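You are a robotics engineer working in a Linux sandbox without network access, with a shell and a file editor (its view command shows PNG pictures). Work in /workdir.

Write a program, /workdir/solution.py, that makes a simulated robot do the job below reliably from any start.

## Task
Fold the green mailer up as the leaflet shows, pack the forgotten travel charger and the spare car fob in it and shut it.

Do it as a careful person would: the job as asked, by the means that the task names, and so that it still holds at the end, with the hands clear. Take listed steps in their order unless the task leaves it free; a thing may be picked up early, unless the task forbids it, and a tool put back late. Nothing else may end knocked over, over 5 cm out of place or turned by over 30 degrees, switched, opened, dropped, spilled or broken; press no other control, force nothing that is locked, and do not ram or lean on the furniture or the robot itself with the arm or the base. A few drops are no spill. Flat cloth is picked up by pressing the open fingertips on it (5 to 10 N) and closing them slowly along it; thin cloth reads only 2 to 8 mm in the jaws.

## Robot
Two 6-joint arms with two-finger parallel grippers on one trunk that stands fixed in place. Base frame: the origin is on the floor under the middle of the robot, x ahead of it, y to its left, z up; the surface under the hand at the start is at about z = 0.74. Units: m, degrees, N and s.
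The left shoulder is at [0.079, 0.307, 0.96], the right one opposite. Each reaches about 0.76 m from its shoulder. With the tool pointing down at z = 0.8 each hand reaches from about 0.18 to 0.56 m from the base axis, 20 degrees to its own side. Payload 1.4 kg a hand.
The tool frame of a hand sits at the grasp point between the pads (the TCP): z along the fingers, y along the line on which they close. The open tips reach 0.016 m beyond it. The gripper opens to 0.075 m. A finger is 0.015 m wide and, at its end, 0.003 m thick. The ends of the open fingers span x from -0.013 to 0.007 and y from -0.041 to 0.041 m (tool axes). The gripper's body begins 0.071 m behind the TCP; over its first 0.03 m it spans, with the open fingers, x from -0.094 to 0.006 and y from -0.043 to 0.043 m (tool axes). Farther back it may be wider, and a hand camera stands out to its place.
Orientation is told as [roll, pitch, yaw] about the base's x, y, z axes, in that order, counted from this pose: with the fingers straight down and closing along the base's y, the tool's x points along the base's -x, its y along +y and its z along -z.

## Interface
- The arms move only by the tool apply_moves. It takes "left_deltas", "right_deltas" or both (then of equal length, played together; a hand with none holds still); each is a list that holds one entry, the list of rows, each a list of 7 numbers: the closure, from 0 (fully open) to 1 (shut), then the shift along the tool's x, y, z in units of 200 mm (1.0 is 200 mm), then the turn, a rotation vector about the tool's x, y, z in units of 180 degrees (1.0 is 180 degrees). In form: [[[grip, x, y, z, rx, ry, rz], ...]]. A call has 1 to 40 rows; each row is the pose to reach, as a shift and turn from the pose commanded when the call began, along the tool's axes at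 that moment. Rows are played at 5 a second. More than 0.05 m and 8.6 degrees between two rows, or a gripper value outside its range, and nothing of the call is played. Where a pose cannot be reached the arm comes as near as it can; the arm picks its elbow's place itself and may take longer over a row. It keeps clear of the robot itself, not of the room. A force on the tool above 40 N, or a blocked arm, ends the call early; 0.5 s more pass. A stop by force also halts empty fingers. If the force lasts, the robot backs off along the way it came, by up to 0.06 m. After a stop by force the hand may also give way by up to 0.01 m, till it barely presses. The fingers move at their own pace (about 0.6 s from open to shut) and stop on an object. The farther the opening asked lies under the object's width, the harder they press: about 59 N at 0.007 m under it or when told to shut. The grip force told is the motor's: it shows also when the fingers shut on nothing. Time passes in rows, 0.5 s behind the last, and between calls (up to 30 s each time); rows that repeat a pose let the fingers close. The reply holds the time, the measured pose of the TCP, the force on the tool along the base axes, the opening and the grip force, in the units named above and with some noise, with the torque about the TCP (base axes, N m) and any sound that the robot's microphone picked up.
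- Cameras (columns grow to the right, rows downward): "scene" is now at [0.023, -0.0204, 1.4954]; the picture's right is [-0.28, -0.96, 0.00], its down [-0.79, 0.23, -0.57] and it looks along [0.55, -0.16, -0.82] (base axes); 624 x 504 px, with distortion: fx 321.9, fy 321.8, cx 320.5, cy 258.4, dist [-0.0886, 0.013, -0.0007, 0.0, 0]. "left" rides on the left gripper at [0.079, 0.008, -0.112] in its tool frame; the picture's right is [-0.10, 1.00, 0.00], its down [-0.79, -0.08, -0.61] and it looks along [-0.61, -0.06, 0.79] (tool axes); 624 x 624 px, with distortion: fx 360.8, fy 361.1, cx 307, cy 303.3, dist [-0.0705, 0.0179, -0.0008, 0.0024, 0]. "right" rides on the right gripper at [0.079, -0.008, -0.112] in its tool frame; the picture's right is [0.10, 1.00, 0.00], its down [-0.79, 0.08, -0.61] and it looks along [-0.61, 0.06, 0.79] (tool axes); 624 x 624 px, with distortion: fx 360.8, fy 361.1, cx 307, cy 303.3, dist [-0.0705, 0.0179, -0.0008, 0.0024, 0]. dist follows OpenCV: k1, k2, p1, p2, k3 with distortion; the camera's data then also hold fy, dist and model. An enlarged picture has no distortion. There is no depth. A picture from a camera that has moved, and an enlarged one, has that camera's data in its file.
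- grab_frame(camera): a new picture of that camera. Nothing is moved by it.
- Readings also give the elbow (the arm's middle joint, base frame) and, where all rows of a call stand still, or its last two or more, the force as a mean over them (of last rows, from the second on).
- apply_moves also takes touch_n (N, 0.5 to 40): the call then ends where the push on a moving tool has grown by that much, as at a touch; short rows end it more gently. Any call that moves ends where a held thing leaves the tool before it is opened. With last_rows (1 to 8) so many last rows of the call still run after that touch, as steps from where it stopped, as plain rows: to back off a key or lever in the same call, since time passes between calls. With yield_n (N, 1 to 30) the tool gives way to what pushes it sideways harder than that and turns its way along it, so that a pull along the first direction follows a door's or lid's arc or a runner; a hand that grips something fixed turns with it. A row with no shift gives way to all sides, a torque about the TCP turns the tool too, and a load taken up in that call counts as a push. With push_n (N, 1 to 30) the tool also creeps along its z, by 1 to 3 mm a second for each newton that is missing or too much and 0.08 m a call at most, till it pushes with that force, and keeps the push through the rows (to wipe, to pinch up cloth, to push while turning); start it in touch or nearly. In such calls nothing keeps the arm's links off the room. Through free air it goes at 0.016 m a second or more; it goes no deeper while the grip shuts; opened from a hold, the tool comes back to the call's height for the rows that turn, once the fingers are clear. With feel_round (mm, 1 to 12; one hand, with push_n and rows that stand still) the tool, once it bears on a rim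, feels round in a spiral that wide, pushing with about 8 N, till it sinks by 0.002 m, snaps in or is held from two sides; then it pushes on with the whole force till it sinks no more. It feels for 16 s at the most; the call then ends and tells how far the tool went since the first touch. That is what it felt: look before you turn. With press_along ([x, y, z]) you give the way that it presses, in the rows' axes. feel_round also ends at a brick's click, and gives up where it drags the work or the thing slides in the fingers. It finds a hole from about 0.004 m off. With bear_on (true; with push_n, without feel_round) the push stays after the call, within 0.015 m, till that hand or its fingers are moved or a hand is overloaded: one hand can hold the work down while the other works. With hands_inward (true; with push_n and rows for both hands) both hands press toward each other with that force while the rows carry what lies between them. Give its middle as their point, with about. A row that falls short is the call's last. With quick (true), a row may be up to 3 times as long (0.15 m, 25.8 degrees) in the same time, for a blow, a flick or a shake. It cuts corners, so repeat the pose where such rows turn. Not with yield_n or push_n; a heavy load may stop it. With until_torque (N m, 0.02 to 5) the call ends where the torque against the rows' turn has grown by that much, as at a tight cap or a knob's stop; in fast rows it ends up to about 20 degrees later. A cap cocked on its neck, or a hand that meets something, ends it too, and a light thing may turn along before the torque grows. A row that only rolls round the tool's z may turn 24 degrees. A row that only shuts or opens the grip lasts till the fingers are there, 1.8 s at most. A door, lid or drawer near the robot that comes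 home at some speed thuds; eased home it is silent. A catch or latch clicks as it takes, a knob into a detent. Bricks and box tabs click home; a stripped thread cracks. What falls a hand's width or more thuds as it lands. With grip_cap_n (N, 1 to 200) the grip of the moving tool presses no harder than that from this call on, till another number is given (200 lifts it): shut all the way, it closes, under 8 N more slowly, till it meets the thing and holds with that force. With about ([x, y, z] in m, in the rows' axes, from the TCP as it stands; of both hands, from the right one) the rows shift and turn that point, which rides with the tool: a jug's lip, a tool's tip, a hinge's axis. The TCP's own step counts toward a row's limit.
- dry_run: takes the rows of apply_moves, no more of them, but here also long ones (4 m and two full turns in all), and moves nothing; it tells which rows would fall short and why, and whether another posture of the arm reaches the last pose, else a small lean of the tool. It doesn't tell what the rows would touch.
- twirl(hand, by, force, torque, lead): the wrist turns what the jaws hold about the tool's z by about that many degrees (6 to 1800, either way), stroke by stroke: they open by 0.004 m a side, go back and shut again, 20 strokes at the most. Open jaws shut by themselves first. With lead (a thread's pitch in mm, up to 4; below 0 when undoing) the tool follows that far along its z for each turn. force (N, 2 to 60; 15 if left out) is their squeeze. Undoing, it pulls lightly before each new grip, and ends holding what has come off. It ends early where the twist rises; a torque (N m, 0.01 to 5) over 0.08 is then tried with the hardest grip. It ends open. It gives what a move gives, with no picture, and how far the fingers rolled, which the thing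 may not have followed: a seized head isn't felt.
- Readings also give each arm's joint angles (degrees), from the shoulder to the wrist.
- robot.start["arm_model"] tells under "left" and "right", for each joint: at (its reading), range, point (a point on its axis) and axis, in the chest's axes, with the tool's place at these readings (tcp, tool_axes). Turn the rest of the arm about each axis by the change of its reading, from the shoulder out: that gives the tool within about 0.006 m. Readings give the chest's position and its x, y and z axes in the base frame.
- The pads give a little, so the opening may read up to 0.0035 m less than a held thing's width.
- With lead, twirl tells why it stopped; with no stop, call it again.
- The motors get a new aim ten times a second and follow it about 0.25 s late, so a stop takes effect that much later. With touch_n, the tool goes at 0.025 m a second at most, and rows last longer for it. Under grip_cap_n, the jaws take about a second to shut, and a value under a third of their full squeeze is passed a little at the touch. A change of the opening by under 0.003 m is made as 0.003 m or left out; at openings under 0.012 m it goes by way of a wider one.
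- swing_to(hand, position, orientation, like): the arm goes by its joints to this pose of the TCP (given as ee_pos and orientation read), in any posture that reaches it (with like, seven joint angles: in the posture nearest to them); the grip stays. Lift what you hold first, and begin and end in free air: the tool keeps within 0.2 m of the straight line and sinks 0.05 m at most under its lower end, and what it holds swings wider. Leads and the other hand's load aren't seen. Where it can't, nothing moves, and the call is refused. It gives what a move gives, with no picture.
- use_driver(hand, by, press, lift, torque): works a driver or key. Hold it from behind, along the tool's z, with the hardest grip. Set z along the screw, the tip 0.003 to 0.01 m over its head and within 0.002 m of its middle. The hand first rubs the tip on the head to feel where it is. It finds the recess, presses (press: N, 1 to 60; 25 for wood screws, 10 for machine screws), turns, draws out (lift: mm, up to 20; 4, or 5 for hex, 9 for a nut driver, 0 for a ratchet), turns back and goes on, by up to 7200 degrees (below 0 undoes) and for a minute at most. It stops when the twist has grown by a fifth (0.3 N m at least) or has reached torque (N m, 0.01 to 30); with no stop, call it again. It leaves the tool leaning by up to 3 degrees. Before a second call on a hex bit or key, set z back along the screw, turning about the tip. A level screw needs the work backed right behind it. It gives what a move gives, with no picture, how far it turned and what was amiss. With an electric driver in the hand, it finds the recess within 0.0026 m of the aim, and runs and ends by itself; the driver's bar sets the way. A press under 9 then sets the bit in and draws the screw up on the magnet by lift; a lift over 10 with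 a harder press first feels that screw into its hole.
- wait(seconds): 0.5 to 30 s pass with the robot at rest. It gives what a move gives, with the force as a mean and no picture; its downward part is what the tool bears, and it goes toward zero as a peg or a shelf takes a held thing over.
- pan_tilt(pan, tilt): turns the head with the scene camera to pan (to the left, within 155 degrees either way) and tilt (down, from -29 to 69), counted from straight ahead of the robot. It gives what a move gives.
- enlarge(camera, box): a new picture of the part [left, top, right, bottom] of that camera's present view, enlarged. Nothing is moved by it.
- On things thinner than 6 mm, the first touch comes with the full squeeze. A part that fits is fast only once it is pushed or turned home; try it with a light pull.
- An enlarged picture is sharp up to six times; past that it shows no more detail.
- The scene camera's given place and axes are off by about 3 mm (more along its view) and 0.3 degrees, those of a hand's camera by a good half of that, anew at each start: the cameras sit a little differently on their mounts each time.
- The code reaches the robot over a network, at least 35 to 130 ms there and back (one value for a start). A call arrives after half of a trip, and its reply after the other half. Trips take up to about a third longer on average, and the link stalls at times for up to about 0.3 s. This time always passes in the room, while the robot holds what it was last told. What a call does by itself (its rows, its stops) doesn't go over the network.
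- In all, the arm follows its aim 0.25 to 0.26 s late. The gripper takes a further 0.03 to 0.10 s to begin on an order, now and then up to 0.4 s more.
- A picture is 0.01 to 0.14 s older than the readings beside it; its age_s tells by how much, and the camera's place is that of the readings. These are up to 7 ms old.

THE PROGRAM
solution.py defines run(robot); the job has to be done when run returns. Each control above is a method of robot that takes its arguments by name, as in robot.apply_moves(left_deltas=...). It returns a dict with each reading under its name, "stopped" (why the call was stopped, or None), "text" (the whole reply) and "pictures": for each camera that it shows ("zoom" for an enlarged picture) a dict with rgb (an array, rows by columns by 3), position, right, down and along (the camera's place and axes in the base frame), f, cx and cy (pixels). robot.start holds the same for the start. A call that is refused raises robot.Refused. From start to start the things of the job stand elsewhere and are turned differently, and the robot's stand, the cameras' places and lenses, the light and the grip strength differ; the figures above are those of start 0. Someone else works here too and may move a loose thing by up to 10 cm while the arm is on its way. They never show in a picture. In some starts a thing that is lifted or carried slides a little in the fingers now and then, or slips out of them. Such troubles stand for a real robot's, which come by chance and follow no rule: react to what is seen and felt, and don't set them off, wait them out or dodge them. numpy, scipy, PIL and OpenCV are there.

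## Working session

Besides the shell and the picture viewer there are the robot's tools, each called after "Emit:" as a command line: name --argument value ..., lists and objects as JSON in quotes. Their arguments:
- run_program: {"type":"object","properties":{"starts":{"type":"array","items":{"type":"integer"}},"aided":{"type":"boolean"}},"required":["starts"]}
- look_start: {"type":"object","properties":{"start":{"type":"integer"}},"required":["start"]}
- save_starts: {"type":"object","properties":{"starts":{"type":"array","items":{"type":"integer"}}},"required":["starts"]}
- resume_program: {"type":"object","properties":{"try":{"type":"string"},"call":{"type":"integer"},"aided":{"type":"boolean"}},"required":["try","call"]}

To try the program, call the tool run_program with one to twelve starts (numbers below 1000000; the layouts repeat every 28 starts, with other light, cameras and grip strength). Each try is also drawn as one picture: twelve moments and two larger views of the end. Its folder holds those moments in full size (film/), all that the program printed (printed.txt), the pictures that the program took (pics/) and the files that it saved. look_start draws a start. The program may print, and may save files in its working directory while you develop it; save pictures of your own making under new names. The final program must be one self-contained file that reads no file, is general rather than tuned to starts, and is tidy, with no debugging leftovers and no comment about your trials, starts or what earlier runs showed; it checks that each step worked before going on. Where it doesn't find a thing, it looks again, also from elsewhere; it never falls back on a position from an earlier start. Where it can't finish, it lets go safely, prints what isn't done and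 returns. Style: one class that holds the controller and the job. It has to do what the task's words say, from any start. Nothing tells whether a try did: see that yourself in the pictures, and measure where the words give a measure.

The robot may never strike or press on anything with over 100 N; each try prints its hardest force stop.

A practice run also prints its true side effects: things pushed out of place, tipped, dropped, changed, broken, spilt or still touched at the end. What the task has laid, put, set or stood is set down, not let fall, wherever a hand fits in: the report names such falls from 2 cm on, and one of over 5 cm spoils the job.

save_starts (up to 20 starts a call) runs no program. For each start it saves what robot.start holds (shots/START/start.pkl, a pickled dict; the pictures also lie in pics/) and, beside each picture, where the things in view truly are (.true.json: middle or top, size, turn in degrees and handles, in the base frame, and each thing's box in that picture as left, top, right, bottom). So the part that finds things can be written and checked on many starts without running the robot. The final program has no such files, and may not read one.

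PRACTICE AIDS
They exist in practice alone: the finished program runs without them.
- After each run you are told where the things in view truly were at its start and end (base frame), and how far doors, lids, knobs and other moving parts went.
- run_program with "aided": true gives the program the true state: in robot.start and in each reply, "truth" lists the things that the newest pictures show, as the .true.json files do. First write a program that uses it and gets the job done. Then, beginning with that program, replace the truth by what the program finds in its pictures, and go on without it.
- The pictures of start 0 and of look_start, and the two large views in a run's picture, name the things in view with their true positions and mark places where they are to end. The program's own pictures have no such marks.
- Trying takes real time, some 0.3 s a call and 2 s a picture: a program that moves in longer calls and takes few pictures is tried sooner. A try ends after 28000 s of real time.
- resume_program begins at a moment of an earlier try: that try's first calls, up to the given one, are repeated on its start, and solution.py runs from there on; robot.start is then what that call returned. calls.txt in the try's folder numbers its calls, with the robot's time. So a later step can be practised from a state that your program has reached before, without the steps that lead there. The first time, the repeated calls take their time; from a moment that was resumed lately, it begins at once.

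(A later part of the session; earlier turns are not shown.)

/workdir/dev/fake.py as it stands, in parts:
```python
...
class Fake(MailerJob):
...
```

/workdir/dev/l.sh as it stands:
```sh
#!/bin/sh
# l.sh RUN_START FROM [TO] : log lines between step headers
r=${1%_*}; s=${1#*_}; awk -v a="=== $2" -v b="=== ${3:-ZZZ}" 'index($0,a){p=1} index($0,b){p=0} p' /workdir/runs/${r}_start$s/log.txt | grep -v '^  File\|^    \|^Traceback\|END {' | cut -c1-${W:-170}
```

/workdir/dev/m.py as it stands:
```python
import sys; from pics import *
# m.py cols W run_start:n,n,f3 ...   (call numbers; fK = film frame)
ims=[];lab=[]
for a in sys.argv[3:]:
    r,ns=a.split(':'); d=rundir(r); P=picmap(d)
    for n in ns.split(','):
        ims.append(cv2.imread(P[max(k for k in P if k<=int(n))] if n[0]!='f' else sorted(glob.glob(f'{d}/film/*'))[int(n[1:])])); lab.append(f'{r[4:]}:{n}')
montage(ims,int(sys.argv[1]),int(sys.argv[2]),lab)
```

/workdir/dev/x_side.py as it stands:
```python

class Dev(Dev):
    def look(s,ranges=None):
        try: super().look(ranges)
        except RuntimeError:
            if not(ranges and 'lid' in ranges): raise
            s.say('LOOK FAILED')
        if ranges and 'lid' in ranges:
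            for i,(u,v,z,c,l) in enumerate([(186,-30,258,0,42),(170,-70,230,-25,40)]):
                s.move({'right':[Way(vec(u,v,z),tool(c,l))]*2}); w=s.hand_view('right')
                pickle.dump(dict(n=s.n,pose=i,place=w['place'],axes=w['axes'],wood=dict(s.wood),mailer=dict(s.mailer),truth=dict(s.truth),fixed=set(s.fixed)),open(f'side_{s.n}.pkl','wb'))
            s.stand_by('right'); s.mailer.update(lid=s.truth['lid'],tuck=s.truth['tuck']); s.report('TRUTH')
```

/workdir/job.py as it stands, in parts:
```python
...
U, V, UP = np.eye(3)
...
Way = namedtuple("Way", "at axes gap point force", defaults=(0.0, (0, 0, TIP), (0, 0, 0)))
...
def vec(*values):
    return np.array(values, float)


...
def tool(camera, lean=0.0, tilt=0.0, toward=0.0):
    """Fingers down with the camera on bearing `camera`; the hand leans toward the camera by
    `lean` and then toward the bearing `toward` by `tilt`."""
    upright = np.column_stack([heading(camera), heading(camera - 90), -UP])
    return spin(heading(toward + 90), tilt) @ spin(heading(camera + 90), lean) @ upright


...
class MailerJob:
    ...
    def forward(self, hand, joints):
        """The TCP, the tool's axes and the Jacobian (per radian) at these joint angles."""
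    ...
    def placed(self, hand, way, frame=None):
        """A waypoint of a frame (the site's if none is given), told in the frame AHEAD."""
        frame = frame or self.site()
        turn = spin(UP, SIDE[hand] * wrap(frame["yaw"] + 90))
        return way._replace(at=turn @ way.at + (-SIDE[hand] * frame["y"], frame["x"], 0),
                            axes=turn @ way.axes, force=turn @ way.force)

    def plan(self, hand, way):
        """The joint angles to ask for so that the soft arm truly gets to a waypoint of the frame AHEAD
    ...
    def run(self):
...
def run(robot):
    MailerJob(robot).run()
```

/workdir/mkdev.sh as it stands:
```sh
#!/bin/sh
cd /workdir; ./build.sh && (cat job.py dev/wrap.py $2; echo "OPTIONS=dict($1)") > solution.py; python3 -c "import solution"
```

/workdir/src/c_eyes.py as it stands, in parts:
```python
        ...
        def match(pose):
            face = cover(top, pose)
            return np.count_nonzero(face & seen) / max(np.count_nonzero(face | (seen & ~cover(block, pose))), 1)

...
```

Emit:
run_program --starts '[1,2,4,9,13,17,20,24]' --aided true

```text
start 1: the program ran to its end; ended at 535 s after 538 calls; force stops 0; side effects: none; picture: runs/054_start1/film.png
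truly, at the start (base frame, m): green mailer middle [0.464, -0.056, 0.741], turned -115.0 degrees; forgotten travel charger middle [0.629, 0.214, 0.75], turned 74.0 degrees; green mailer inside top [0.468, -0.058, 0.743], turned -115.0 degrees; spare car fob middle [0.567, -0.364, 0.748], turned -41.0 degrees; green mailer right inner wall middle [0.377, -0.24, 0.741], turned to 0.0 degrees (shut 90.0, open 0.0); green mailer right wall top middle [0.393, -0.207, 0.741], turned to 0.0 degrees (shut 90.0, open 0.0); green mailer right outer wall middle [0.408, -0.174, 0.741], turned to -0.0 degrees (shut 90.0, open 0.0); green mailer right front ear middle [0.332, -0.125, 0.741], turned to -0.0 degrees (shut 90.0, open 0.0)
truly, at the end (base frame, m): green mailer middle [0.387, -0.004, 0.741], turned -91.0 degrees; forgotten travel charger middle [0.39, 0.027, 0.753], turned 0.0 degrees; green mailer inside top [0.391, -0.004, 0.743], turned -91.0 degrees; spare car fob middle [0.589, -0.362, 0.748], turned -5.0 degrees; green mailer right lid wing middle [0.445, -0.115, 0.865], turned to 0.7 degrees (shut 90.0, open 0.0); green mailer left lid wing middle [0.448, 0.105, 0.865], turned to 0.3 degrees (shut 90.0, open 0.0); green mailer right wall top middle [0.386, -0.097, 0.809], turned to 83.9 degrees (shut 90.0, open 0.0); green mailer left wall top middle [0.388, 0.089, 0.809], turned to 79.6 degrees (shut 90.0, open 0.0); green mailer right front ear middle [0.354, -0.097, 0.774], turned to 89.5 degrees (shut 90.0, open 0.0); green mailer left front ear middle [0.356, 0.089, 0.774], turned to 89.5 degrees (shut 90.0, open 0.0); green mailer right outer wall middle [0.386, -0.101, 0.775], turned to 89.6 degrees (shut 90.0, open 0.0); green mailer left outer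 wall middle [0.388, 0.092, 0.775], turned to 89.7 degrees (shut 90.0, open 0.0); green mailer right inner wall middle [0.386, -0.094, 0.776], turned to 95.4 degrees (shut 90.0, open 0.0)
truly, parts that move: green mailer right inner wall turns from 90 (shut) to 0 (open) degrees: 0 at the start, 0 to 107.5 on the way, 95.4 at the end; green mailer right wall top turns from 90 (shut) to 0 (open) degrees: 0 at the start, 0 to 99.2 on the way, 83.9 at the end; green mailer right outer wall turns from 90 (shut) to 0 (open) degrees: -0 at the start, -0.8 to 90.4 on the way, 89.6 at the end; green mailer right front ear turns from 90 (shut) to 0 (open) degrees: -0 at the start, -6.5 to 147 on the way, 89.5 at the end; green mailer right back ear turns from 90 (shut) to 0 (open) degrees: 0 at the start, -7.9 to 155.8 on the way, 89.5 at the end; green mailer right lid wing turns from 90 (shut) to 0 (open) degrees: 0 at the start, 0 to 0.8 on the way, 0.7 at the end; green mailer left front ear turns from 90 (shut) to 0 (open) degrees: -0 at the start, -6.5 to 146.2 on the way, 89.5 at the end; green mailer front wall turns from 90 (shut) to 0 (open) degrees: 0 at the start, 0 to 138.1 on the way, 89 at the end
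pack the charger: the charger is not to be seen in the box
pack the charger: the charger is not to be seen
pack the charger: the charger is not to be seen
pack the charger: the charger is not to be seen
pack the charger: the charger is not to be seen
Not done: pack the charger and all after it (it did not work in several tries).

start 2: the program ran to its end; ended at 718 s after 642 calls; force stops 1, the hardest at 40 N; side effects: none; picture: runs/054_start2/film.png
truly, at the start (base frame, m): green mailer middle [0.442, -0.286, 0.741], turned 2.0 degrees; forgotten travel charger middle [0.364, 0.239, 0.75], turned -120.0 degrees; green mailer inside top [0.442, -0.282, 0.743], turned 2.0 degrees; spare car fob middle [0.404, -0.559, 0.748], turned 173.0 degrees; green mailer left front ear middle [0.327, -0.381, 0.741], turned to -0.0 degrees (shut 90.0, open 0.0); green mailer left inner wall middle [0.239, -0.295, 0.741], turned to 0.0 degrees (shut 90.0, open 0.0); green mailer left wall top middle [0.275, -0.293, 0.741], turned to 0.0 degrees (shut 90.0, open 0.0); green mailer left outer wall middle [0.312, -0.291, 0.741], turned to -0.0 degrees (shut 90.0, open 0.0); green mailer front wall middle [0.446, -0.377, 0.741], turned to 0.0 degrees (shut 90.0, open 0.0); green mailer tuck flap middle [0.431, -0.02, 0.741], turned to -0.0 degrees (shut 90.0, open 0.0)
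truly, at the end (base frame, m): green mailer middle [0.452, -0.013, 0.741], turned -97.0 degrees; forgotten travel charger middle [0.452, 0.024, 0.753], turned 174.0 degrees; spare car fob middle [0.445, -0.049, 0.751], turned 176.0 degrees; green mailer right wall top middle [0.441, -0.105, 0.809], turned to 78.5 degrees (shut 90.0, open 0.0); green mailer right lid wing middle [0.441, -0.095, 0.83], turned to 95.1 degrees (shut 90.0, open 0.0); green mailer right front ear middle [0.41, -0.101, 0.773], turned to 89.5 degrees (shut 90.0, open 0.0); green mailer right outer wall middle [0.44, -0.109, 0.775], turned to 89.7 degrees (shut 90.0, open 0.0)
truly, parts that move: green mailer left front ear turns from 90 (shut) to 0 (open) degrees: -0 at the start, -9.8 to 147.2 on the way, 89.5 at the end; green mailer left inner wall turns from 90 (shut) to 0 (open) degrees: 0 at the start, 0 to 108.4 on the way, 97.4 at the end; green mailer left wall top turns from 90 (shut) to 0 (open) degrees: 0 at the start, 0 to 99 on the way, 81.9 at the end; green mailer left outer wall turns from 90 (shut) to 0 (open) degrees: -0 at the start, -0 to 90.4 on the way, 89.6 at the end; green mailer front wall turns from 90 (shut) to 0 (open) degrees: 0 at the start, 0 to 139.8 on the way, 90.9 at the end; green mailer tuck flap turns from 90 (shut) to 0 (open) degrees: -0 at the start, -0 to 115.2 on the way, 66.9 at the end; green mailer left back ear turns from 90 (shut) to 0 (open) degrees: 0 at the start, -7.7 to 164.5 on the way, 89.5 at the end; green mailer right front ear turns from 90 (shut) to 0 (open) degrees: -0 at the start, -9.8 to 150 on the way, 89.5 at the end
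raise the front wall: a move was cut short: stopped in row 4 (right hand): the force on the tool passed its limit at 40 N (the readings are from after the stop); the commanded pose is now the measured one
Not done: tuck the flap in and all after it (it did not work in several tries).

start 4: the program ran to its end; ended at 616 s after 607 calls; force stops 0; side effects: none; picture: runs/054_start4/film.png
truly, at the start (base frame, m): green mailer middle [0.38, -0.023, 0.741], turned -94.0 degrees; forgotten travel charger middle [0.517, 0.191, 0.75], turned -83.0 degrees; green mailer inside top [0.384, -0.023, 0.743], turned -94.0 degrees; spare car fob middle [0.415, -0.405, 0.748], turned -149.0 degrees; green mailer right inner wall middle [0.367, -0.226, 0.741], turned to 0.0 degrees (shut 90.0, open 0.0); green mailer right wall top middle [0.37, -0.19, 0.741], turned to 0.0 degrees (shut 90.0, open 0.0); green mailer right outer wall middle [0.372, -0.153, 0.741], turned to -0.0 degrees (shut 90.0, open 0.0); green mailer right front ear middle [0.283, -0.136, 0.741], turned to -0.0 degrees (shut 90.0, open 0.0); green mailer right back ear middle [0.462, -0.147, 0.741], turned to 0.0 degrees (shut 90.0, open 0.0); green mailer front wall middle [0.29, -0.017, 0.741], turned to 0.0 degrees (shut 90.0, open 0.0); green mailer right lid wing middle [0.553, -0.144, 0.741], turned to 0.0 degrees (shut 90.0, open 0.0); green mailer back wall middle [0.471, -0.029, 0.741], turned to -0.0 degrees (shut 90.0, open 0.0); green mailer left inner wall middle [0.393, 0.18, 0.741], turned to 0.0 degrees (shut 90.0, open 0.0); green mailer lid middle [0.56, -0.035, 0.741], turned to -0.0 degrees (shut 90.0, open 0.0); green mailer left wall top middle [0.391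, 0.143, 0.741], turned to 0.0 degrees (shut 90.0, open 0.0); green mailer left front ear middle [0.298, 0.101, 0.741], turned to -0.0 degrees (shut 90.0, open 0.0)
truly, at the end (base frame, m): green mailer middle [0.391, 0.004, 0.741], turned -91.0 degrees; forgotten travel charger middle [0.394, 0.038, 0.753], turned -1.0 degrees; green mailer inside top [0.395, 0.004, 0.743], turned -91.0 degrees; spare car fob middle [0.407, -0.466, 0.748], turned 158.0 degrees; green mailer left lid wing middle [0.453, 0.113, 0.865], turned to 0.4 degrees (shut 90.0, open 0.0); green mailer right lid wing middle [0.45, -0.107, 0.865], turned to -0.2 degrees (shut 90.0, open 0.0); green mailer left wall top middle [0.393, 0.097, 0.809], turned to 79.1 degrees (shut 90.0, open 0.0); green mailer left front ear middle [0.36, 0.097, 0.774], turned to 89.5 degrees (shut 90.0, open 0.0); green mailer left outer wall middle [0.393, 0.1, 0.775], turned to 89.7 degrees (shut 90.0, open 0.0); green mailer right wall top middle [0.39, -0.09, 0.809], turned to 84.7 degrees (shut 90.0, open 0.0); green mailer left inner wall middle [0.393, 0.093, 0.777], turned to 100.2 degrees (shut 90.0, open 0.0); green mailer right front ear middle [0.358, -0.089, 0.774], turned to 89.5 degrees (shut 90.0, open 0.0); green mailer right outer wall middle [0.39, -0.093, 0.775], turned to 89.6 degrees (shut 90.0, open 0.0)
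truly, parts that move: green mailer right inner wall turns from 90 (shut) to 0 (open) degrees: 0 at the start, 0 to 111.6 on the way, 94.6 at the end; green mailer right wall top turns from 90 (shut) to 0 (open) degrees: 0 at the start, -0.1 to 99 on the way, 84.7 at the end; green mailer right outer wall turns from 90 (shut) to 0 (open) degrees: -0 at the start, -0 to 90.4 on the way, 89.6 at the end; green mailer right front ear turns from 90 (shut) to 0 (open) degrees: -0 at the start, -11.1 to 149.3 on the way, 89.5 at the end; green mailer right back ear turns from 90 (shut) to 0 (open) degrees: 0 at the start, -8.4 to 163.2 on the way, 89.5 at the end; green mailer front wall turns from 90 (shut) to 0 (open) degrees: 0 at the start, 0 to 140.4 on the way, 89.1 at the end; green mailer right lid wing turns from 90 (shut) to 0 (open) degrees: 0 at the start, -0.2 to 1.1 on the way, -0.2 at the end; green mailer back wall turns from 90 (shut) to 0 (open) degrees: -0 at the start, -0 to 139.1 on the way, 89.1 at the end
clear the fob out of the way: a move was cut short: stopped in row 9 (right hand): the held thing left the tool; the commanded pose is now the measured one
pack the charger: the charger is not to be seen in the box
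pack the charger: the charger is not to be seen
pack the charger: the charger is not to be seen
pack the charger: the charger is not to be seen
pack the charger: the charger is not to be seen
Not done: pack the charger and all after it (it did not work in several tries).

start 9: the program ran to its end; ended at 440 s after 409 calls; force stops 0; side effects: none; picture: runs/054_start9/film.png
truly, at the start (base frame, m): green mailer middle [0.447, 0.078, 0.741], turned -161.0 degrees; forgotten travel charger middle [0.361, 0.289, 0.75], turned -93.0 degrees; green mailer inside top [0.448, 0.074, 0.743], turned -161.0 degrees; spare car fob middle [0.422, -0.286, 0.748], turned -141.0 degrees; green mailer right inner wall middle [0.255, 0.012, 0.741], turned to -0.0 degrees (shut 90.0, open 0.0); green mailer right wall top middle [0.289, 0.024, 0.741], turned to -0.0 degrees (shut 90.0, open 0.0); green mailer right front ear middle [0.306, 0.124, 0.741], turned to -0.0 degrees (shut 90.0, open 0.0); green mailer right back ear middle [0.364, -0.045, 0.741], turned to 0.0 degrees (shut 90.0, open 0.0); green mailer front wall middle [0.418, 0.164, 0.741], turned to 0.0 degrees (shut 90.0, open 0.0); green mailer right outer wall middle [0.324, 0.036, 0.741], turned to -0.0 degrees (shut 90.0, open 0.0); green mailer right lid wing middle [0.402, -0.129, 0.741], turned to 0.0 degrees (shut 90.0, open 0.0); green mailer left front ear middle [0.53, 0.201, 0.741], turned to -0.0 degrees (shut 90.0, open 0.0); green mailer back wall middle [0.477, -0.008, 0.741], turned to -0.0 degrees (shut 90.0, open 0.0); green mailer lid middle [0.506, -0.093, 0.741], turned to -0.0 degrees (shut 90.0, open 0.0); green mailer left outer wall middle [0.57, 0.12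, 0.741], turned to -0.0 degrees (shut 90.0, open 0.0); green mailer left wall top middle [0.605, 0.132, 0.741], turned to 0.0 degrees (shut 90.0, open 0.0)
truly, at the end (base frame, m): green mailer middle [0.39, -0.015, 0.741], turned -99.0 degrees; forgotten travel charger middle [0.366, 0.472, 0.75], turned 31.0 degrees; green mailer inside top [0.394, -0.016, 0.743], turned -99.0 degrees; spare car fob middle [0.551, -0.291, 0.748], turned -178.0 degrees; green mailer right inner wall middle [0.358, -0.216, 0.742], turned to 0.1 degrees (shut 90.0, open 0.0); green mailer right wall top middle [0.364, -0.18, 0.742], turned to 0.2 degrees (shut 90.0, open 0.0); green mailer right lid wing middle [0.448, -0.136, 0.863], turned to 1.2 degrees (shut 90.0, open 0.0); green mailer left wall top middle [0.414, 0.135, 0.782], turned to 57.4 degrees (shut 90.0, open 0.0); green mailer right outer wall middle [0.37, -0.144, 0.742], turned to 0.0 degrees (shut 90.0, open 0.0); green mailer left inner wall middle [0.41, 0.11, 0.807], turned to 47.7 degrees (shut 90.0, open 0.0); green mailer right front ear middle [0.339, -0.103, 0.777], turned to 86.0 degrees (shut 90.0, open 0.0); green mailer right back ear middle [0.413, -0.111, 0.777], turned to 94.6 degrees (shut 90.0, open 0.0); green mailer left outer wall middle [0.41, 0.107, 0.76], turned to 33.9 degrees (shut 90.0, open 0.0); green mailer left front ear middle [0.369, 0.088, 0.777], turned to 77.7 degrees (shut 90.0, open 0.0)
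truly, parts that move: green mailer right inner wall turns from 90 (shut) to 0 (open) degrees: -0 at the start, -0 to 0.1 on the way, 0.1 at the end; green mailer right wall top turns from 90 (shut) to 0 (open) degrees: -0 at the start, -0.1 to 0.2 on the way, 0.2 at the end; green mailer right front ear turns from 90 (shut) to 0 (open) degrees: -0 at the start, -7.2 to 148.2 on the way, 86 at the end; green mailer right back ear turns from 90 (shut) to 0 (open) degrees: 0 at the start, -9.2 to 162.5 on the way, 94.6 at the end; green mailer front wall turns from 90 (shut) to 0 (open) degrees: 0 at the start, 0 to 138.5 on the way, 82.1 at the end; green mailer right outer wall turns from 90 (shut) to 0 (open) degrees: -0 at the start, -0.6 to 3.5 on the way, 0 at the end; green mailer right lid wing turns from 90 (shut) to 0 (open) degrees: 0 at the start, 0 to 1.7 on the way, 1.2 at the end; green mailer left front ear turns from 90 (shut) to 0 (open) degrees: -0 at the start, -7.2 to 144.3 on the way, 77.7 at the end
press the left tabs home: the left hand missed its hold on the mailer
press the left tabs home: the left hand missed its hold on the mailer
press the left tabs home: the left hand missed its hold on the mailer
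Not done: press the left tabs home and all after it (it did not work in several tries).

start 13: the program ran to its end; ended at 735 s after 619 calls; force stops 0; side effects: none; picture: runs/054_start13/film.png
truly, at the start (base frame, m): green mailer middle [0.448, 0.016, 0.741], turned -12.0 degrees; forgotten travel charger middle [0.268, 0.414, 0.75], turned -12.0 degrees; green mailer inside top [0.449, 0.02, 0.743], turned -12.0 degrees; spare car fob middle [0.528, -0.344, 0.748], turned -66.0 degrees; green mailer left back ear middle [0.35, 0.128, 0.741], turned to 0.0 degrees (shut 90.0, open 0.0); green mailer left wall top middle [0.284, 0.05, 0.741], turned to 0.0 degrees (shut 90.0, open 0.0); green mailer left outer wall middle [0.321, 0.043, 0.741], turned to -0.0 degrees (shut 90.0, open 0.0); green mailer left inner wall middle [0.249, 0.057, 0.741], turned to 0.0 degrees (shut 90.0, open 0.0); green mailer left lid wing middle [0.377, 0.215, 0.741], turned to 0.0 degrees (shut 90.0, open 0.0); green mailer back wall middle [0.466, 0.106, 0.741], turned to -0.0 degrees (shut 90.0, open 0.0); green mailer left front ear middle [0.314, -0.048, 0.741], turned to -0.0 degrees (shut 90.0, open 0.0); green mailer lid middle [0.484, 0.193, 0.741], turned to -0.0 degrees (shut 90.0, open 0.0); green mailer tuck flap middle [0.502, 0.277, 0.741], turned to -0.0 degrees (shut 90.0, open 0.0); green mailer front wall middle [0.43, -0.073, 0.741], turned to 0.0 degrees (shut 90.0, open 0.0); green mailer right back ear middle [0.582, 0.08, 0.741], turned to 0.0 degrees (shut 90.0, open 0.0); green mailer right lid wing middle [0.592, 0.171, 0.741], turned to 0.0 degrees (shut 90.0, open 0.0)
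truly, at the end (base frame, m): green mailer middle [0.437, -0.008, 0.741], turned -105.0 degrees; forgotten travel charger middle [0.438, 0.029, 0.753], turned -13.0 degrees; spare car fob middle [0.43, -0.045, 0.751], turned -12.0 degrees; green mailer right wall top middle [0.413, -0.098, 0.809], turned to 79.4 degrees (shut 90.0, open 0.0); green mailer right lid wing middle [0.415, -0.088, 0.831], turned to 94.0 degrees (shut 90.0, open 0.0); green mailer right outer wall middle [0.412, -0.101, 0.775], turned to 89.7 degrees (shut 90.0, open 0.0)
truly, parts that move: green mailer left back ear turns from 90 (shut) to 0 (open) degrees: 0 at the start, -7.8 to 161.5 on the way, 89.5 at the end; green mailer left wall top turns from 90 (shut) to 0 (open) degrees: 0 at the start, 0 to 98.9 on the way, 84.5 at the end; green mailer left outer wall turns from 90 (shut) to 0 (open) degrees: -0 at the start, -0 to 90.4 on the way, 89.6 at the end; green mailer left inner wall turns from 90 (shut) to 0 (open) degrees: 0 at the start, 0 to 110.4 on the way, 94.8 at the end; green mailer left lid wing turns from 90 (shut) to 0 (open) degrees: 0 at the start, -0.6 to 164.2 on the way, 95 at the end; green mailer back wall turns from 90 (shut) to 0 (open) degrees: -0 at the start, -0 to 138.8 on the way, 91.1 at the end; green mailer left front ear turns from 90 (shut) to 0 (open) degrees: -0 at the start, -12.1 to 147.2 on the way, 89.5 at the end; green mailer lid turns from 90 (shut) to 0 (open) degrees: -0 at the start, -1 to 78.5 on the way, 43.5 at the end
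Not done: tuck the flap in and all after it (it did not work in several tries).

start 17: the program ran to its end; ended at 490 s after 449 calls; force stops 0; side effects: none; picture: runs/054_start17/film.png
truly, at the start (base frame, m): green mailer middle [0.456, -0.157, 0.741], turned -103.0 degrees; forgotten travel charger middle [0.638, 0.025, 0.75], turned 28.0 degrees; green mailer inside top [0.46, -0.158, 0.743], turned -103.0 degrees; spare car fob middle [0.55, -0.478, 0.748], turned 73.0 degrees; green mailer right inner wall middle [0.409, -0.354, 0.741], turned to 0.0 degrees (shut 90.0, open 0.0); green mailer right wall top middle [0.418, -0.319, 0.741], turned to 0.0 degrees (shut 90.0, open 0.0); green mailer right front ear middle [0.341, -0.251, 0.741], turned to -0.0 degrees (shut 90.0, open 0.0); green mailer right outer wall middle [0.426, -0.283, 0.741], turned to -0.0 degrees (shut 90.0, open 0.0); green mailer left inner wall middle [0.503, 0.041, 0.741], turned to 0.0 degrees (shut 90.0, open 0.0)
truly, at the end (base frame, m): green mailer middle [0.397, -0.016, 0.741], turned -101.0 degrees; forgotten travel charger middle [0.603, 0.264, 0.75], turned -1.0 degrees; green mailer inside top [0.401, -0.017, 0.743], turned -101.0 degrees; spare car fob middle [0.549, -0.469, 0.748], turned -18.0 degrees; green mailer right inner wall middle [0.359, -0.215, 0.742], turned to -0.0 degrees (shut 90.0, open 0.0); green mailer right wall top middle [0.366, -0.18, 0.742], turned to -0.0 degrees (shut 90.0, open 0.0); green mailer right lid wing middle [0.451, -0.138, 0.863], turned to 1.2 degrees (shut 90.0, open 0.0); green mailer left wall top middle [0.426, 0.134, 0.782], turned to 37.3 degrees (shut 90.0, open 0.0); green mailer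 right outer wall middle [0.373, -0.144, 0.742], turned to 0.0 degrees (shut 90.0, open 0.0); green mailer left inner wall middle [0.422, 0.113, 0.809], turned to 63.3 degrees (shut 90.0, open 0.0); green mailer right front ear middle [0.344, -0.102, 0.777], turned to 86.2 degrees (shut 90.0, open 0.0); green mailer right back ear middle [0.417, -0.113, 0.777], turned to 93.7 degrees (shut 90.0, open 0.0); green mailer left outer wall middle [0.421, 0.106, 0.76], turned to 34.0 degrees (shut 90.0, open 0.0); green mailer left front ear middle [0.379, 0.085, 0.777], turned to 83.5 degrees (shut 90.0, open 0.0)
truly, parts that move: green mailer right inner wall turns from 90 (shut) to 0 (open) degrees: 0 at the start, 0 to 0 on the way, -0 at the end; green mailer right wall top turns from 90 (shut) to 0 (open) degrees: 0 at the start, -0.1 to 0 on the way, -0 at the end; green mailer right front ear turns from 90 (shut) to 0 (open) degrees: -0 at the start, -6.9 to 148.5 on the way, 86.2 at the end; green mailer right outer wall turns from 90 (shut) to 0 (open) degrees: -0 at the start, -0.8 to 3.6 on the way, 0 at the end; green mailer left inner wall turns from 90 (shut) to 0 (open) degrees: 0 at the start, 0 to 110.9 on the way, 63.3 at the end; green mailer right back ear turns from 90 (shut) to 0 (open) degrees: 0 at the start, -8.9 to 161.6 on the way, 93.7 at the end; green mailer front wall turns from 90 (shut) to 0 (open) degrees: 0 at the start, 0 to 138.3 on the way, 82 at the end; green mailer right lid wing turns from 90 (shut) to 0 (open) degrees: 0 at the start, 0 to 1.9 on the way, 1.2 at the end
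press the left tabs home: the left hand missed its hold on the mailer
press the left tabs home: the left hand missed its hold on the mailer
press the left tabs home: the left hand missed its hold on the mailer
Not done: press the left tabs home and all after it (it did not work in several tries).

start 20: the program ran to its end; ended at 777 s after 662 calls; force stops 0; side effects: none; picture: runs/054_start20/film.png
truly, at the start (base frame, m): green mailer middle [0.491, -0.108, 0.741], turned -115.0 degrees; forgotten travel charger middle [0.435, 0.179, 0.75], turned -70.0 degrees; green mailer inside top [0.494, -0.11, 0.743], turned -115.0 degrees; spare car fob middle [0.652, -0.384, 0.748], turned -28.0 degrees; green mailer right front ear middle [0.36, -0.178, 0.741], turned to -0.0 degrees (shut 90.0, open 0.0); green mailer right inner wall middle [0.406, -0.293, 0.741], turned to 0.0 degrees (shut 90.0, open 0.0); green mailer right wall top middle [0.421, -0.26, 0.741], turned to 0.0 degrees (shut 90.0, open 0.0); green mailer right outer wall middle [0.437, -0.226, 0.741], turned to -0.0 degrees (shut 90.0, open 0.0); green mailer front wall middle [0.408, -0.07, 0.741], turned to 0.0 degrees (shut 90.0, open 0.0); green mailer left front ear middle [0.459, 0.037, 0.741], turned to -0.0 degrees (shut 90.0, open 0.0); green mailer right back ear middle [0.523, -0.253, 0.741], turned to 0.0 degrees (shut 90.0, open 0.0); green mailer back wall middle [0.574, -0.146, 0.741], turned to -0.0 degrees (shut 90.0, open 0.0); green mailer left outer wall middle [0.545, 0.01, 0.741], turned to -0.0 degrees (shut 90.0, open 0.0); green mailer left wall top middle [0.56, 0.044, 0.741], turned to 0.0 degrees (shut 90.0, open 0.0); green mailer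 right lid wing middle [0.609, -0.283, 0.741], turned to 0.0 degrees (shut 90.0, open 0.0); green mailer left inner wall middle [0.575, 0.077, 0.741], turned to 0.0 degrees (shut 90.0, open 0.0)
truly, at the end (base frame, m): green mailer middle [0.425, -0.008, 0.741], turned -84.0 degrees; forgotten travel charger middle [0.424, 0.03, 0.753], turned 6.0 degrees; spare car fob middle [0.43, -0.043, 0.751], turned 8.0 degrees; green mailer left wall top middle [0.416, 0.084, 0.809], turned to 78.0 degrees (shut 90.0, open 0.0); green mailer right wall top middle [0.435, -0.101, 0.809], turned to 82.1 degrees (shut 90.0, open 0.0); green mailer right front ear middle [0.403, -0.104, 0.773], turned to 89.5 degrees (shut 90.0, open 0.0); green mailer right lid wing middle [0.433, -0.091, 0.831], turned to 95.0 degrees (shut 90.0, open 0.0); green mailer left lid wing middle [0.416, 0.074, 0.831], turned to 95.1 degrees (shut 90.0, open 0.0)
truly, parts that move: green mailer right front ear turns from 90 (shut) to 0 (open) degrees: -0 at the start, -9.1 to 151.7 on the way, 89.5 at the end; green mailer right inner wall turns from 90 (shut) to 0 (open) degrees: 0 at the start, 0 to 109 on the way, 97.2 at the end; green mailer right wall top turns from 90 (shut) to 0 (open) degrees: 0 at the start, 0 to 98.1 on the way, 82.1 at the end; green mailer right outer wall turns from 90 (shut) to 0 (open) degrees: -0 at the start, -0.8 to 90.4 on the way, 89.6 at the end; green mailer front wall turns from 90 (shut) to 0 (open) degrees: 0 at the start, 0 to 139.4 on the way, 90.9 at the end; green mailer left front ear turns from 90 (shut) to 0 (open) degrees: -0 at the start, -9.1 to 147.7 on the way, 89.5 at the end; green mailer right back ear turns from 90 (shut) to 0 (open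) degrees: 0 at the start, -6.4 to 157.5 on the way, 89.5 at the end; green mailer back wall turns from 90 (shut) to 0 (open) degrees: -0 at the start, -0.1 to 138.1 on the way, 91.1 at the end
pack the fob: the jaws did not shut on the fob's sides
Not done: tuck the flap in and all after it (it did not work in several tries).

start 24: the program ran to its end; ended at 724 s after 618 calls; force stops 0; side effects: none; picture: runs/054_start24/film.png
truly, at the start (base frame, m): green mailer middle [0.464, -0.147, 0.741], turned -64.0 degrees; forgotten travel charger middle [0.503, 0.228, 0.75], turned 48.0 degrees; green mailer inside top [0.467, -0.145, 0.743], turned -64.0 degrees; spare car fob middle [0.68, -0.392, 0.748], turned -72.0 degrees; green mailer front wall middle [0.382, -0.187, 0.741], turned to 0.0 degrees (shut 90.0, open 0.0); green mailer right front ear middle [0.436, -0.293, 0.741], turned to -0.0 degrees (shut 90.0, open 0.0); green mailer left front ear middle [0.331, -0.081, 0.741], turned to -0.0 degrees (shut 90.0, open 0.0); green mailer right outer wall middle [0.521, -0.264, 0.741], turned to -0.0 degrees (shut 90.0, open 0.0); green mailer right wall top middle [0.538, -0.297, 0.741], turned to 0.0 degrees (shut 90.0, open 0.0); green mailer left outer wall middle [0.406, -0.031, 0.741], turned to -0.0 degrees (shut 90.0, open 0.0); green mailer right inner wall middle [0.554, -0.329, 0.741], turned to 0.0 degrees (shut 90.0, open 0.0); green mailer left wall top middle [0.39, 0.002, 0.741], turned to 0.0 degrees (shut 90.0, open 0.0); green mailer back wall middle [0.545, -0.107, 0.741], turned to -0.0 degrees (shut 90.0, open 0.0); green mailer right back ear middle [0.596, -0.214, 0.741], turned to 0.0 degrees (shut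 90.0, open 0.0); green mailer left inner wall middle [0.373, 0.035, 0.741], turned to 0.0 degrees (shut 90.0, open 0.0); green mailer left back ear middle [0.491, -0.001, 0.741], turned to 0.0 degrees (shut 90.0, open 0.0)
truly, at the end (base frame, m): green mailer middle [0.466, -0.02, 0.741], turned -90.0 degrees; forgotten travel charger middle [0.459, 0.018, 0.753], turned 0.0 degrees; spare car fob middle [0.465, -0.056, 0.751], turned 2.0 degrees; green mailer right wall top middle [0.465, -0.113, 0.809], turned to 77.4 degrees (shut 90.0, open 0.0); green mailer right front ear middle [0.434, -0.113, 0.773], turned to 89.5 degrees (shut 90.0, open 0.0); green mailer right lid wing middle [0.464, -0.101, 0.831], turned to 98.6 degrees (shut 90.0, open 0.0)
truly, parts that move: green mailer front wall turns from 90 (shut) to 0 (open) degrees: 0 at the start, 0 to 139 on the way, 90.9 at the end; green mailer right front ear turns from 90 (shut) to 0 (open) degrees: -0 at the start, -8.3 to 145.4 on the way, 89.5 at the end; green mailer left front ear turns from 90 (shut) to 0 (open) degrees: -0 at the start, -8.3 to 146.5 on the way, 89.5 at the end; green mailer right outer wall turns from 90 (shut) to 0 (open) degrees: -0 at the start, -0 to 91.4 on the way, 89.7 at the end; green mailer right wall top turns from 90 (shut) to 0 (open) degrees: 0 at the start, 0 to 80.2 on the way, 77.4 at the end; green mailer left outer wall turns from 90 (shut) to 0 (open) degrees: -0 at the start, -0.7 to 90.4 on the way, 89.6 at the end; green mailer right inner wall turns from 90 (shut) to 0 (open) degrees: 0 at the start, 0 to 112.2 on the way, 101.8 at the end; green mailer left wall top turns from 90 (shut) to 0 (open) degrees: 0 at the start, 0 to 98.9 on the way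, 83.7 at the end
Not done: tuck the flap in and all after it (it did not work in several tries).
```

```bash
cd /workdir; tail -3 tmp/mem.txt; sort -k4 -n tmp/mem.txt | tail -1
W=150 dev/l.sh 054_9 "roll in" | head -24; echo; W=150 dev/l.sh 054_17 "roll in" | sed -n 6,17p
```

```text
01:44:25 Mem: 3984 280 3784 13 86 3703 01:44:25 up 7:11, 0 users, load average: 0.01, 0.11, 0.18
01:45:25 Mem: 3984 280 3785 13 85 3704 01:45:25 up 7:12, 0 users, load average: 0.00, 0.09, 0.17
01:46:25 Mem: 3984 281 3786 13 81 3703 01:46:25 up 7:13, 0 users, load average: 0.00, 0.07, 0.16
01:12:24 Mem: 3984 972 2470 13 771 3012 01:12:24 up 6:39, 0 users, load average: 0.44, 0.49, 0.31
[272 t317] === roll in the left side (wall 724)
[274 t319]  r[72,68,167] e[1,1,2] F[4,0,2] w2.4 |  x388 tilt3 RO4
[276 t321]  l[255,0,40] e[0,-1,1] F[-2,-2,1] | 
[278 t323]  l[218,0,6] e[1,-1,-1] F[1,0,-1] | 
[280 t324]  r[60,68,165] e[2,0,0] F[3,-1,6] w2.4 |  tilt0 LO5 LR3 LI3
[282 t326]  l[140,0,114] e[2,0,0] F[1,2,-2] |  LO60 LR8 LI7
[284 t328]  l[47,0,93] e[2,0,1] F[-2,2,2] |  F81 LFE94 LO91 LR52 LI14 LBE98
[286 t329]  l[43,0,55] e[3,3,3] F[-2,2,2] |  LR73 LI42 LBE95
[288 t331]  l[69,0,23] e[-1,5,4] F[-1,1,3] |  LFE89 LO89 LI85 LBE90
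[290 t332]  l[88,0,18] e[-2,6,8] F[-1,0,7] w8.4 |  LR68 LI112
[292 t335]  l[90,10,24] e[-1,-7,-6] F[1,-2,15] w9.1 |  F82 LR71 LI109
[294 t337]  l[90,4,93] e[2,-2,-4] F[0,0,-1] |  LFE84 LO63 LR40 LI65
[296 t340]  l[270,375,175] e[-1,-1,0] F[-2,0,-1] |  RO0 LI63
[297 t340] LOOK(0.2s) x391(+3.0) y0(+3.2) yaw-92(-0.5) F81(-1) B84(+1) T3(+0) RFE88(+2) RBE97(+2)
[297 t340] === press the left tabs home (wall 786)
[299 t344]  l[91,0,95] e[0,0,2] F[-2,2,0] |  LO50
[301 t348]  l[91,0,100] e[2,0,-3] F[0,0,-1] |  LFE79 LO46
[303 t351]  l[270,375,175] e[0,0,1] F[-3,-2,-1] | 
[304 t351] LOOK(0.2s) x391(+2.7) y0(+3.2) yaw-92(-0.5) F81(-1) B84(+1) T3(+0) RFE88(+2) RBE96(+2)
[306 t356]  l[93,8,34] e[-1,18,37] F[-9,3,21] |  x402 y-5 yaw-93 LFE77 B86 LO41 LR50 LI69
[308 t358]  l[93,8,34] e[-7,13,12] F[1,-1,0] |  x399 LFE84 L1 LO27 LR46 LI79
[308 t358] WITHDRAW
RuntimeError: the left hand missed its hold on the mailer
[328 t371]   !! right hand would fall short: row 5, 6 (row 5: joint 4 at its end (1 is at the shoulder); short by 0.01 m and 1.0 degrees; no clear pos

[322 t376]  l[140,0,114] e[1,1,-2] F[2,2,-1] |  LI7 LR8 LO60
[324 t378]  l[47,0,93] e[4,1,2] F[0,3,2] |  LI14 F80 LFE97 LR48 LO91 LBE101
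[326 t380]  l[43,0,55] e[5,2,3] F[-1,1,4] |  LI39 LR73
[328 t381]  l[69,0,23] e[0,4,5] F[0,-1,2] |  LI84 LFE89 LO89 LBE90
[330 t382]  l[88,0,18] e[0,5,9] F[-3,2,7] w8.4 |  LI111 LR69
[332 t385]  l[93,9,25] e[3,-6,-6] F[2,-1,14] w9.2 |  F82
[334 t388]  l[95,2,94] e[1,-2,-3] F[0,0,0] |  LI66 LFE84 LR38 LO58
[336 t391]  l[270,375,175] e[1,0,0] F[-2,0,-1] |  RO0 LI64
[337 t391] LOOK(0.2s) x394(-0.4) y0(+2.4) yaw-91(-0.3) F81(-1) B84(+0) L3(+1) RFE88(+2) RBE96(+2)
[337 t391] === press the left tabs home (wall 887)
[339 t394]  l[91,0,95] e[0,-1,0] F[-2,2,0] |  LO50
[341 t398]  l[91,0,100] e[1,0,-1] F[1,0,-2] |  LFE79 LO46
```

```bash
cd /workdir && for s in 2 13 20 24; do echo "--$s"; W=165 dev/l.sh 054_$s "lower the lid" | grep -v "r\[186\|r\[170\|r\[270\|l\[270" | sed 's/charger\[[^]]*\]//; s/fob\[[^]]*\]//; s/F\[[^]]*\]//g' | awk '/=== tuck/{t=1} t&&/TRUTH/{print; exit} {print}' | grep -v "LOOK(" ; done
```

```text
--2
[487 t542] === lower the lid (wall 1333)
[489 t545]  l[0,56,212] e[1,2,1]  | 
[491 t549]  l[0,-75,70] e[0,4,2]  |  x407 yaw-92 T60 L76  
[494 t556]  l[140,-43,201] e[-1,1,0]  |  T48 L45
[505 t566] TRUTH x406(-0.8) y-6(-0.1) yaw-92(+0.1) F88(-1) B93(+4) L45(+0) T48(+0)
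[505 t566] === curl the tuck flap (wall 1390)
[507 t571]  l[0,-93,152] e[-1,0,2]  | 
[509 t574]  r[-15,64,48] e[2,1,-3]  | 
[511 t576]  l[0,-35,95] e[3,-3,-3]  r[-15,64,48] e[0,3,0]  |  x411 T115  
[514 t586]  l[150,-96,175] e[0,0,-1]  r[-15,64,48] e[1,4,0]  | 
[516 t588]  r[160,100,120] e[1,0,-4]  |  T67
[527 t598] TRUTH x410(-0.8) y-6(+0.2) yaw-93(+0.3) F89(-1) B92(+2) L45(+0) T67(+0)
[527 t598] === tuck the flap in (wall 1448)
[529 t601]  l[0,-64,143] e[0,-1,1]  | 
[531 t604]  r[-15,64,48] e[2,0,-4]  | 
[533 t606]  l[0,-53,72] e[-9,2,10]  r[-15,64,48] e[0,7,1]  |  x421 F91 T99 L63  
[535 t610]  l[150,-75,158] e[-2,0,0]  r[-15,64,48] e[1,7,2]  |  yaw-94 L45
[537 t612]  r[160,100,120] e[1,0,-2]  |  T67
[548 t621] TRUTH x419(-0.7) y-6(+0.2) yaw-94(+0.0) F90(-1) B93(+2) L45(+0) T67(+0)
--13
[464 t548] === lower the lid (wall 1212)
[466 t552]  l[0,56,212] e[-2,-2,3]  | 
[468 t556]  l[0,-75,70] e[-2,3,3]  |  x392 yaw-92 L77 T59  
[471 t563]  l[140,-43,200] e[0,1,-1]  |  L46 T47
[482 t574] TRUTH x400(+6.7) y1(+1.7) yaw-92(+0.3) F89(-1) B93(+3) L46(+0) T47(+0)
[482 t574] === curl the tuck flap (wall 1258)
[484 t578]  l[0,-95,151] e[-1,1,2]  | 
[486 t581]  r[-15,64,48] e[2,0,-5]  | 
[488 t584]  l[0,-35,95] e[2,-3,-2]  r[-15,64,48] e[1,3,0]  |  x397 yaw-94 T117  
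[491 t594]  l[150,-96,175] e[0,-1,1]  r[-15,64,48] e[1,3,0]  | 
[493 t596]  r[160,100,120] e[1,1,-3]  |  T68
[504 t607] TRUTH x404(+6.8) y2(+1.4) yaw-94(-0.0) F89(-0) B92(+2) L46(+0) T68(+0)
[504 t607] === tuck the flap in (wall 1324)
[506 t610]  l[0,-65,140] e[-1,0,1]  | 
[508 t613]  r[-15,64,48] e[2,0,-3]  | 
[510 t616]  l[0,-53,72] e[-7,2,10]  r[-15,64,48] e[0,9,1]  |  x408 L71 T93 F91 RR80  
[512 t619]  l[150,-75,158] e[1,-2,-2]  r[-15,64,48] e[0,7,1]  |  x405 L43  
[514 t622]  r[160,100,120] e[1,0,-2]  |  T67
[525 t631] TRUTH x412(+6.5) y1(+1.3) yaw-94(+0.7) F90(-1) B93(+2) L43(+0) T67(+0)
--20
[507 t593] === lower the lid (wall 1405)
[509 t596]  l[0,56,212] e[1,-1,3]  | 
[511 t600]  l[0,-75,70] e[1,3,1]  |  x400 L74 T62  
[514 t608]  l[140,-43,201] e[-1,1,-1]  |  L44 T48
[525 t619] TRUTH x397(-3.3) y1(+4.0) yaw-90(+0.0) F88(-1) B94(+4) L44(+0) T48(+0)
[525 t619] === curl the tuck flap (wall 1457)
[527 t623]  l[0,-92,156] e[-1,-1,2]  | 
[529 t626]  r[-15,64,48] e[1,2,-2]  |  yaw-91
[531 t629]  l[0,-35,95] e[2,-3,-3]  r[-15,64,48] e[0,2,0]  |  L42 T116
[534 t639]  l[150,-96,175] e[0,0,0]  r[-15,64,48] e[1,3,0]  |  L44
[536 t641]  r[160,100,120] e[-1,1,-3]  |  T68
[547 t652] TRUTH x397(-4.2) y1(+3.1) yaw-91(-0.0) F89(-1) B93(+3) L44(+0) T68(+0)
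[547 t652] === tuck the flap in (wall 1523)
[549 t654]  l[0,-62,145] e[0,-1,3]  | 
[551 t658]  r[-15,64,48] e[2,1,0]  | 
[553 t660]  l[0,-53,72] e[-10,4,15]  r[-15,64,48] e[-2,9,3]  |  x408 yaw-88 F91 L63 T99  
[555 t664]  l[150,-75,158] e[0,2,1]  r[-15,64,48] e[-1,7,3]  |  x406 L43  
[557 t666]  r[160,100,120] e[-1,1,-3]  |  T68
[568 t675] TRUTH x402(-4.3) y-1(+3.0) yaw-88(+0.6) F90(-1) B94(+3) L43(+0) T68(+0)
--24
[463 t544] === lower the lid (wall 1280)
[465 t548]  l[0,56,212] e[-2,-3,0]  | 
[467 t552]  l[0,-75,70] e[0,4,3]  |  x407 yaw-94 L77 T60  
[470 t560]  l[140,-44,200] e[0,-1,-1]  |  L46 T47
[481 t570] TRUTH x408(+0.3) y-6(+2.3) yaw-94(+0.4) F89(-1) B93(+3) L46(+0) T47(+0)
[481 t570] === curl the tuck flap (wall 1326)
[483 t574]  l[0,-94,152] e[1,-2,2]  | 
[485 t577]  r[-15,64,48] e[2,-1,-3]  | 
[487 t580]  l[0,-35,95] e[3,-5,-3]  r[-15,64,48] e[0,2,0]  |  x413 T114  
[490 t589]  l[150,-96,175] e[-1,1,0]  r[-15,64,48] e[0,3,0]  | 
[492 t591]  r[160,100,120] e[-1,2,-4]  |  T67
[503 t602] TRUTH x413(+0.3) y-6(+2.1) yaw-94(+0.8) F89(-1) B92(+1) L46(+0) T67(+0)
[503 t602] === tuck the flap in (wall 1392)
[505 t604]  l[0,-65,142] e[-1,-1,2]  | 
[507 t607]  r[-15,64,48] e[1,0,-3]  | 
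[509 t610]  l[0,-53,72] e[-7,2,11]  r[-15,64,48] e[0,8,0]  |  x424 y-10 F91 RR78 L69 T94  
[511 t614]  l[150,-75,158] e[0,-2,-4]  r[-15,64,48] e[1,8,2]  |  L45
[513 t616]  r[160,100,120] e[-2,0,-5]  |  T67
[524 t625] TRUTH x424(+0.9) y-8(+2.4) yaw-94(+0.0) F90(-1) B92(+1) L45(+0) T67(+0)
```

```bash
cd /workdir
python3 - <<'X'
import sys; sys.path[:0]=['/workdir','/workdir/dev']
from fake import *
j=Fake(26); j.mailer=dict(j.m0,x=400,y=0,yaw=-90); h='left'
def show(tag,x,v,z,lean,F):
    w=Way(vec(91,v,z),tool(-90,lean),0,force=-F*UP)
    q,m=j.plan(h,j.placed(h,w,dict(x=x,y=0,yaw=-90))); p,R,_=j.forward(h,q)
    print(tag,(x,v,z,lean,F),'m%.0f'%m,'tcp',p,'cam',p+R@[79,0,-112],'wr',p+R@[-44,0,-166],'q',q)
show('limit',375,9,20,35,16); show('limit',350,2,18,35,7); show('limit',369,10,20,35,20)
for x in (388,397):
    show('new',x,27,14,46,18); show('new',x,27,14,46,0)
show('new',397,33,14,44,20)
X
grep -h "would fall short" runs/054*/log.txt | grep body | cut -c1-130 | head -5
for s in 1 2 4 13 20 24; do grep -A2 "w8\.[0-9] |" runs/054_start$s/log.txt | grep -A2 "\[88,0,18\]" | grep -v "^--" | cut -c1-110 | grep -v "\[88,0,18\]\|,9[0-9]\] e" ; done
```

```text
limit (375, 9, 20, 35, 16) m36 tcp [313. 130. 729.] cam [199. 124. 804.] wr [294. 109. 898.] q [ 39.  31. 132.   4. 108.  34.]
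limit (350, 2, 18, 35, 7) m32 tcp [319. 108. 752.] cam [195. 106. 811.] wr [275.  99. 918.] q [ 43.  25. 136.  -2. 112.  37.]
limit (369, 10, 20, 35, 20) m34 tcp [293. 140. 722.] cam [183. 132. 804.] wr [283. 114. 891.] q [ 40.  31. 134.   6. 108.  34.]
new (388, 27, 14, 46, 18) m32 tcp [321. 142. 703.] cam [200. 139. 766.] wr [284. 116. 868.] q [ 39.  36. 136. -10. 113.  30.]
new (388, 27, 14, 46, 0) m35 tcp [403.  91. 765.] cam [268.  91. 786.] wr [315.  91. 912.] q [ 39.  31. 133. -22. 117.  30.]
new (397, 27, 14, 46, 18) m33 tcp [328. 142. 701.] cam [207. 139. 765.] wr [292. 116. 867.] q [ 38.  37. 135.  -9. 112.  29.]
new (397, 27, 14, 46, 0) m37 tcp [412.  91. 765.] cam [277.  91. 786.] wr [324.  91. 912.] q [ 38.  32. 131. -21. 117.  29.]
new (397, 33, 14, 44, 20) m36 tcp [324. 146. 697.] cam [208. 141. 769.] wr [300. 118. 864.] q [ 37.  38. 132.  -4. 110.  29.]
[315 t362]  l[92,9,25] e[1,-9,-13] F[4,-2,11] w9.2 |  LR73 LI107 L3
[317 t364]  l[94,0,88] e[2,0,-3] F[1,0,-1] | 
[359 t408]   !! heard: click, click
[359 t408]  r[87,12,26] e[2,-9,-15] F[3,2,11] w9.4 |  RI96 RR84
[324 t361]  r[90,9,24] e[1,-8,-11] F[1,2,14] w9.2 |  RR78 RI102
[326 t364]  r[91,1,89] e[2,0,-3] F[0,-1,-2] | 
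[368 t407]   !! heard: click, click
[368 t407]  l[88,11,26] e[1,-8,-10] F[3,-2,13] w9.2 |  LI98 LR82
[344 t387]  l[90,9,27] e[-2,-9,-10] F[3,-2,11] w9.1 |  LI109 LR71
[422 t486]   !! heard: click, click
[422 t486]  r[89,10,27] e[2,-9,-15] F[2,2,12] w9.4 |  RI95 RR85
[307 t365]   !! heard: click, click
[307 t365]  r[90,8,24] e[3,-10,-14] F[2,2,13] w9.1 |  B85 F86 RR82 RI99
[345 t404]   !! heard: click, click
[345 t404]  l[87,10,28] e[2,-9,-15] F[3,-3,11] w9.4 |  LR85 LI95 F88
[298 t361]  l[91,8,24] e[1,-5,-4] F[1,0,17] w9.2 |  LR75 LI105
[342 t408]   !! heard: click, click
[342 t408]  r[89,12,27] e[5,-5,-7] F[1,1,16] w9.2 |  RI98 RR82
[298 t354]  r[90,8,26] e[2,-7,-10] F[2,1,13] w9.2 |  RR73 RI107 L3
[344 t404]   !! heard: click, click
[344 t404]  l[88,10,26] e[2,-8,-9] F[2,-3,15] w9.2 |  LR84 LI96
```

```bash
cd /workdir && W=150 dev/l.sh 054_2 "raise the front" "turn the mailer to" | head -16; grep -h "packed? charger" runs/054_start1/log.txt | head -2; python3 - <<'X'
import re,subprocess
a=[]
for s in (1,4,13):
    l=[x for x in open(f'/workdir/runs/054_start{s}/log.txt') if 'packed? charger' in x][1]
    a.append(f'054_{s}:'+re.match(r'\[(\d+)',l).group(1))
subprocess.run(['python3','dev/m.py','3','330']+a,cwd='/workdir')
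X
```

```text
[157 t165] === raise the front wall (wall 371)
[159 t169]  l[10,-20,150] e[0,1,2] F[0,0,1] | 
[161 t170]  l[15,-20,47] e[-1,-1,3] F[0,-1,2] | 
[163 t172]  l[15,-20,7] e[-2,-4,1] F[-2,0,14] | 
[165 t174]  r[139,-25,48] e[0,-2,1] F[-2,1,1] | 
[167 t176]  r[139,-25,2] e[0,-2,-2] F[-2,1,2] | 
[167 t176]   table dz 1.8
[169 t178]   !! stopped in row 4 (right hand): the force on the tool passed its limit at 40 N (the readings are from after the stop); the commanded po
[169 t178]  r[110,-25,5] e[9,0,1] F[0,0,0] |  y-31 B77
[169 t178] WITHDRAW
RuntimeError: a move was cut short: stopped in row 4 (right hand): the force on the tool passed its limit at 40 N (the readings are from after the sto
[192 t194] LOOK(0.6s) x384(-2.3) y-31(+0.4) yaw1(-0.4) F13(+1) B77(-0) T23(+11)
[194 t199]  l[10,-20,150] e[-1,0,3] F[1,-1,2] | 
[196 t200]  l[15,-20,47] e[-3,-1,2] F[0,0,2] | 
[198 t203]  l[15,-20,7] e[-2,-4,0] F[-1,0,14] | 
[200 t205]  r[139,-25,48] e[2,-1,0] F[0,0,0] | 
[371 t420] packed? charger False [596. 259.  -3.  10.]
[395 t444] packed? charger False [390.  27.   0.  13.]
```

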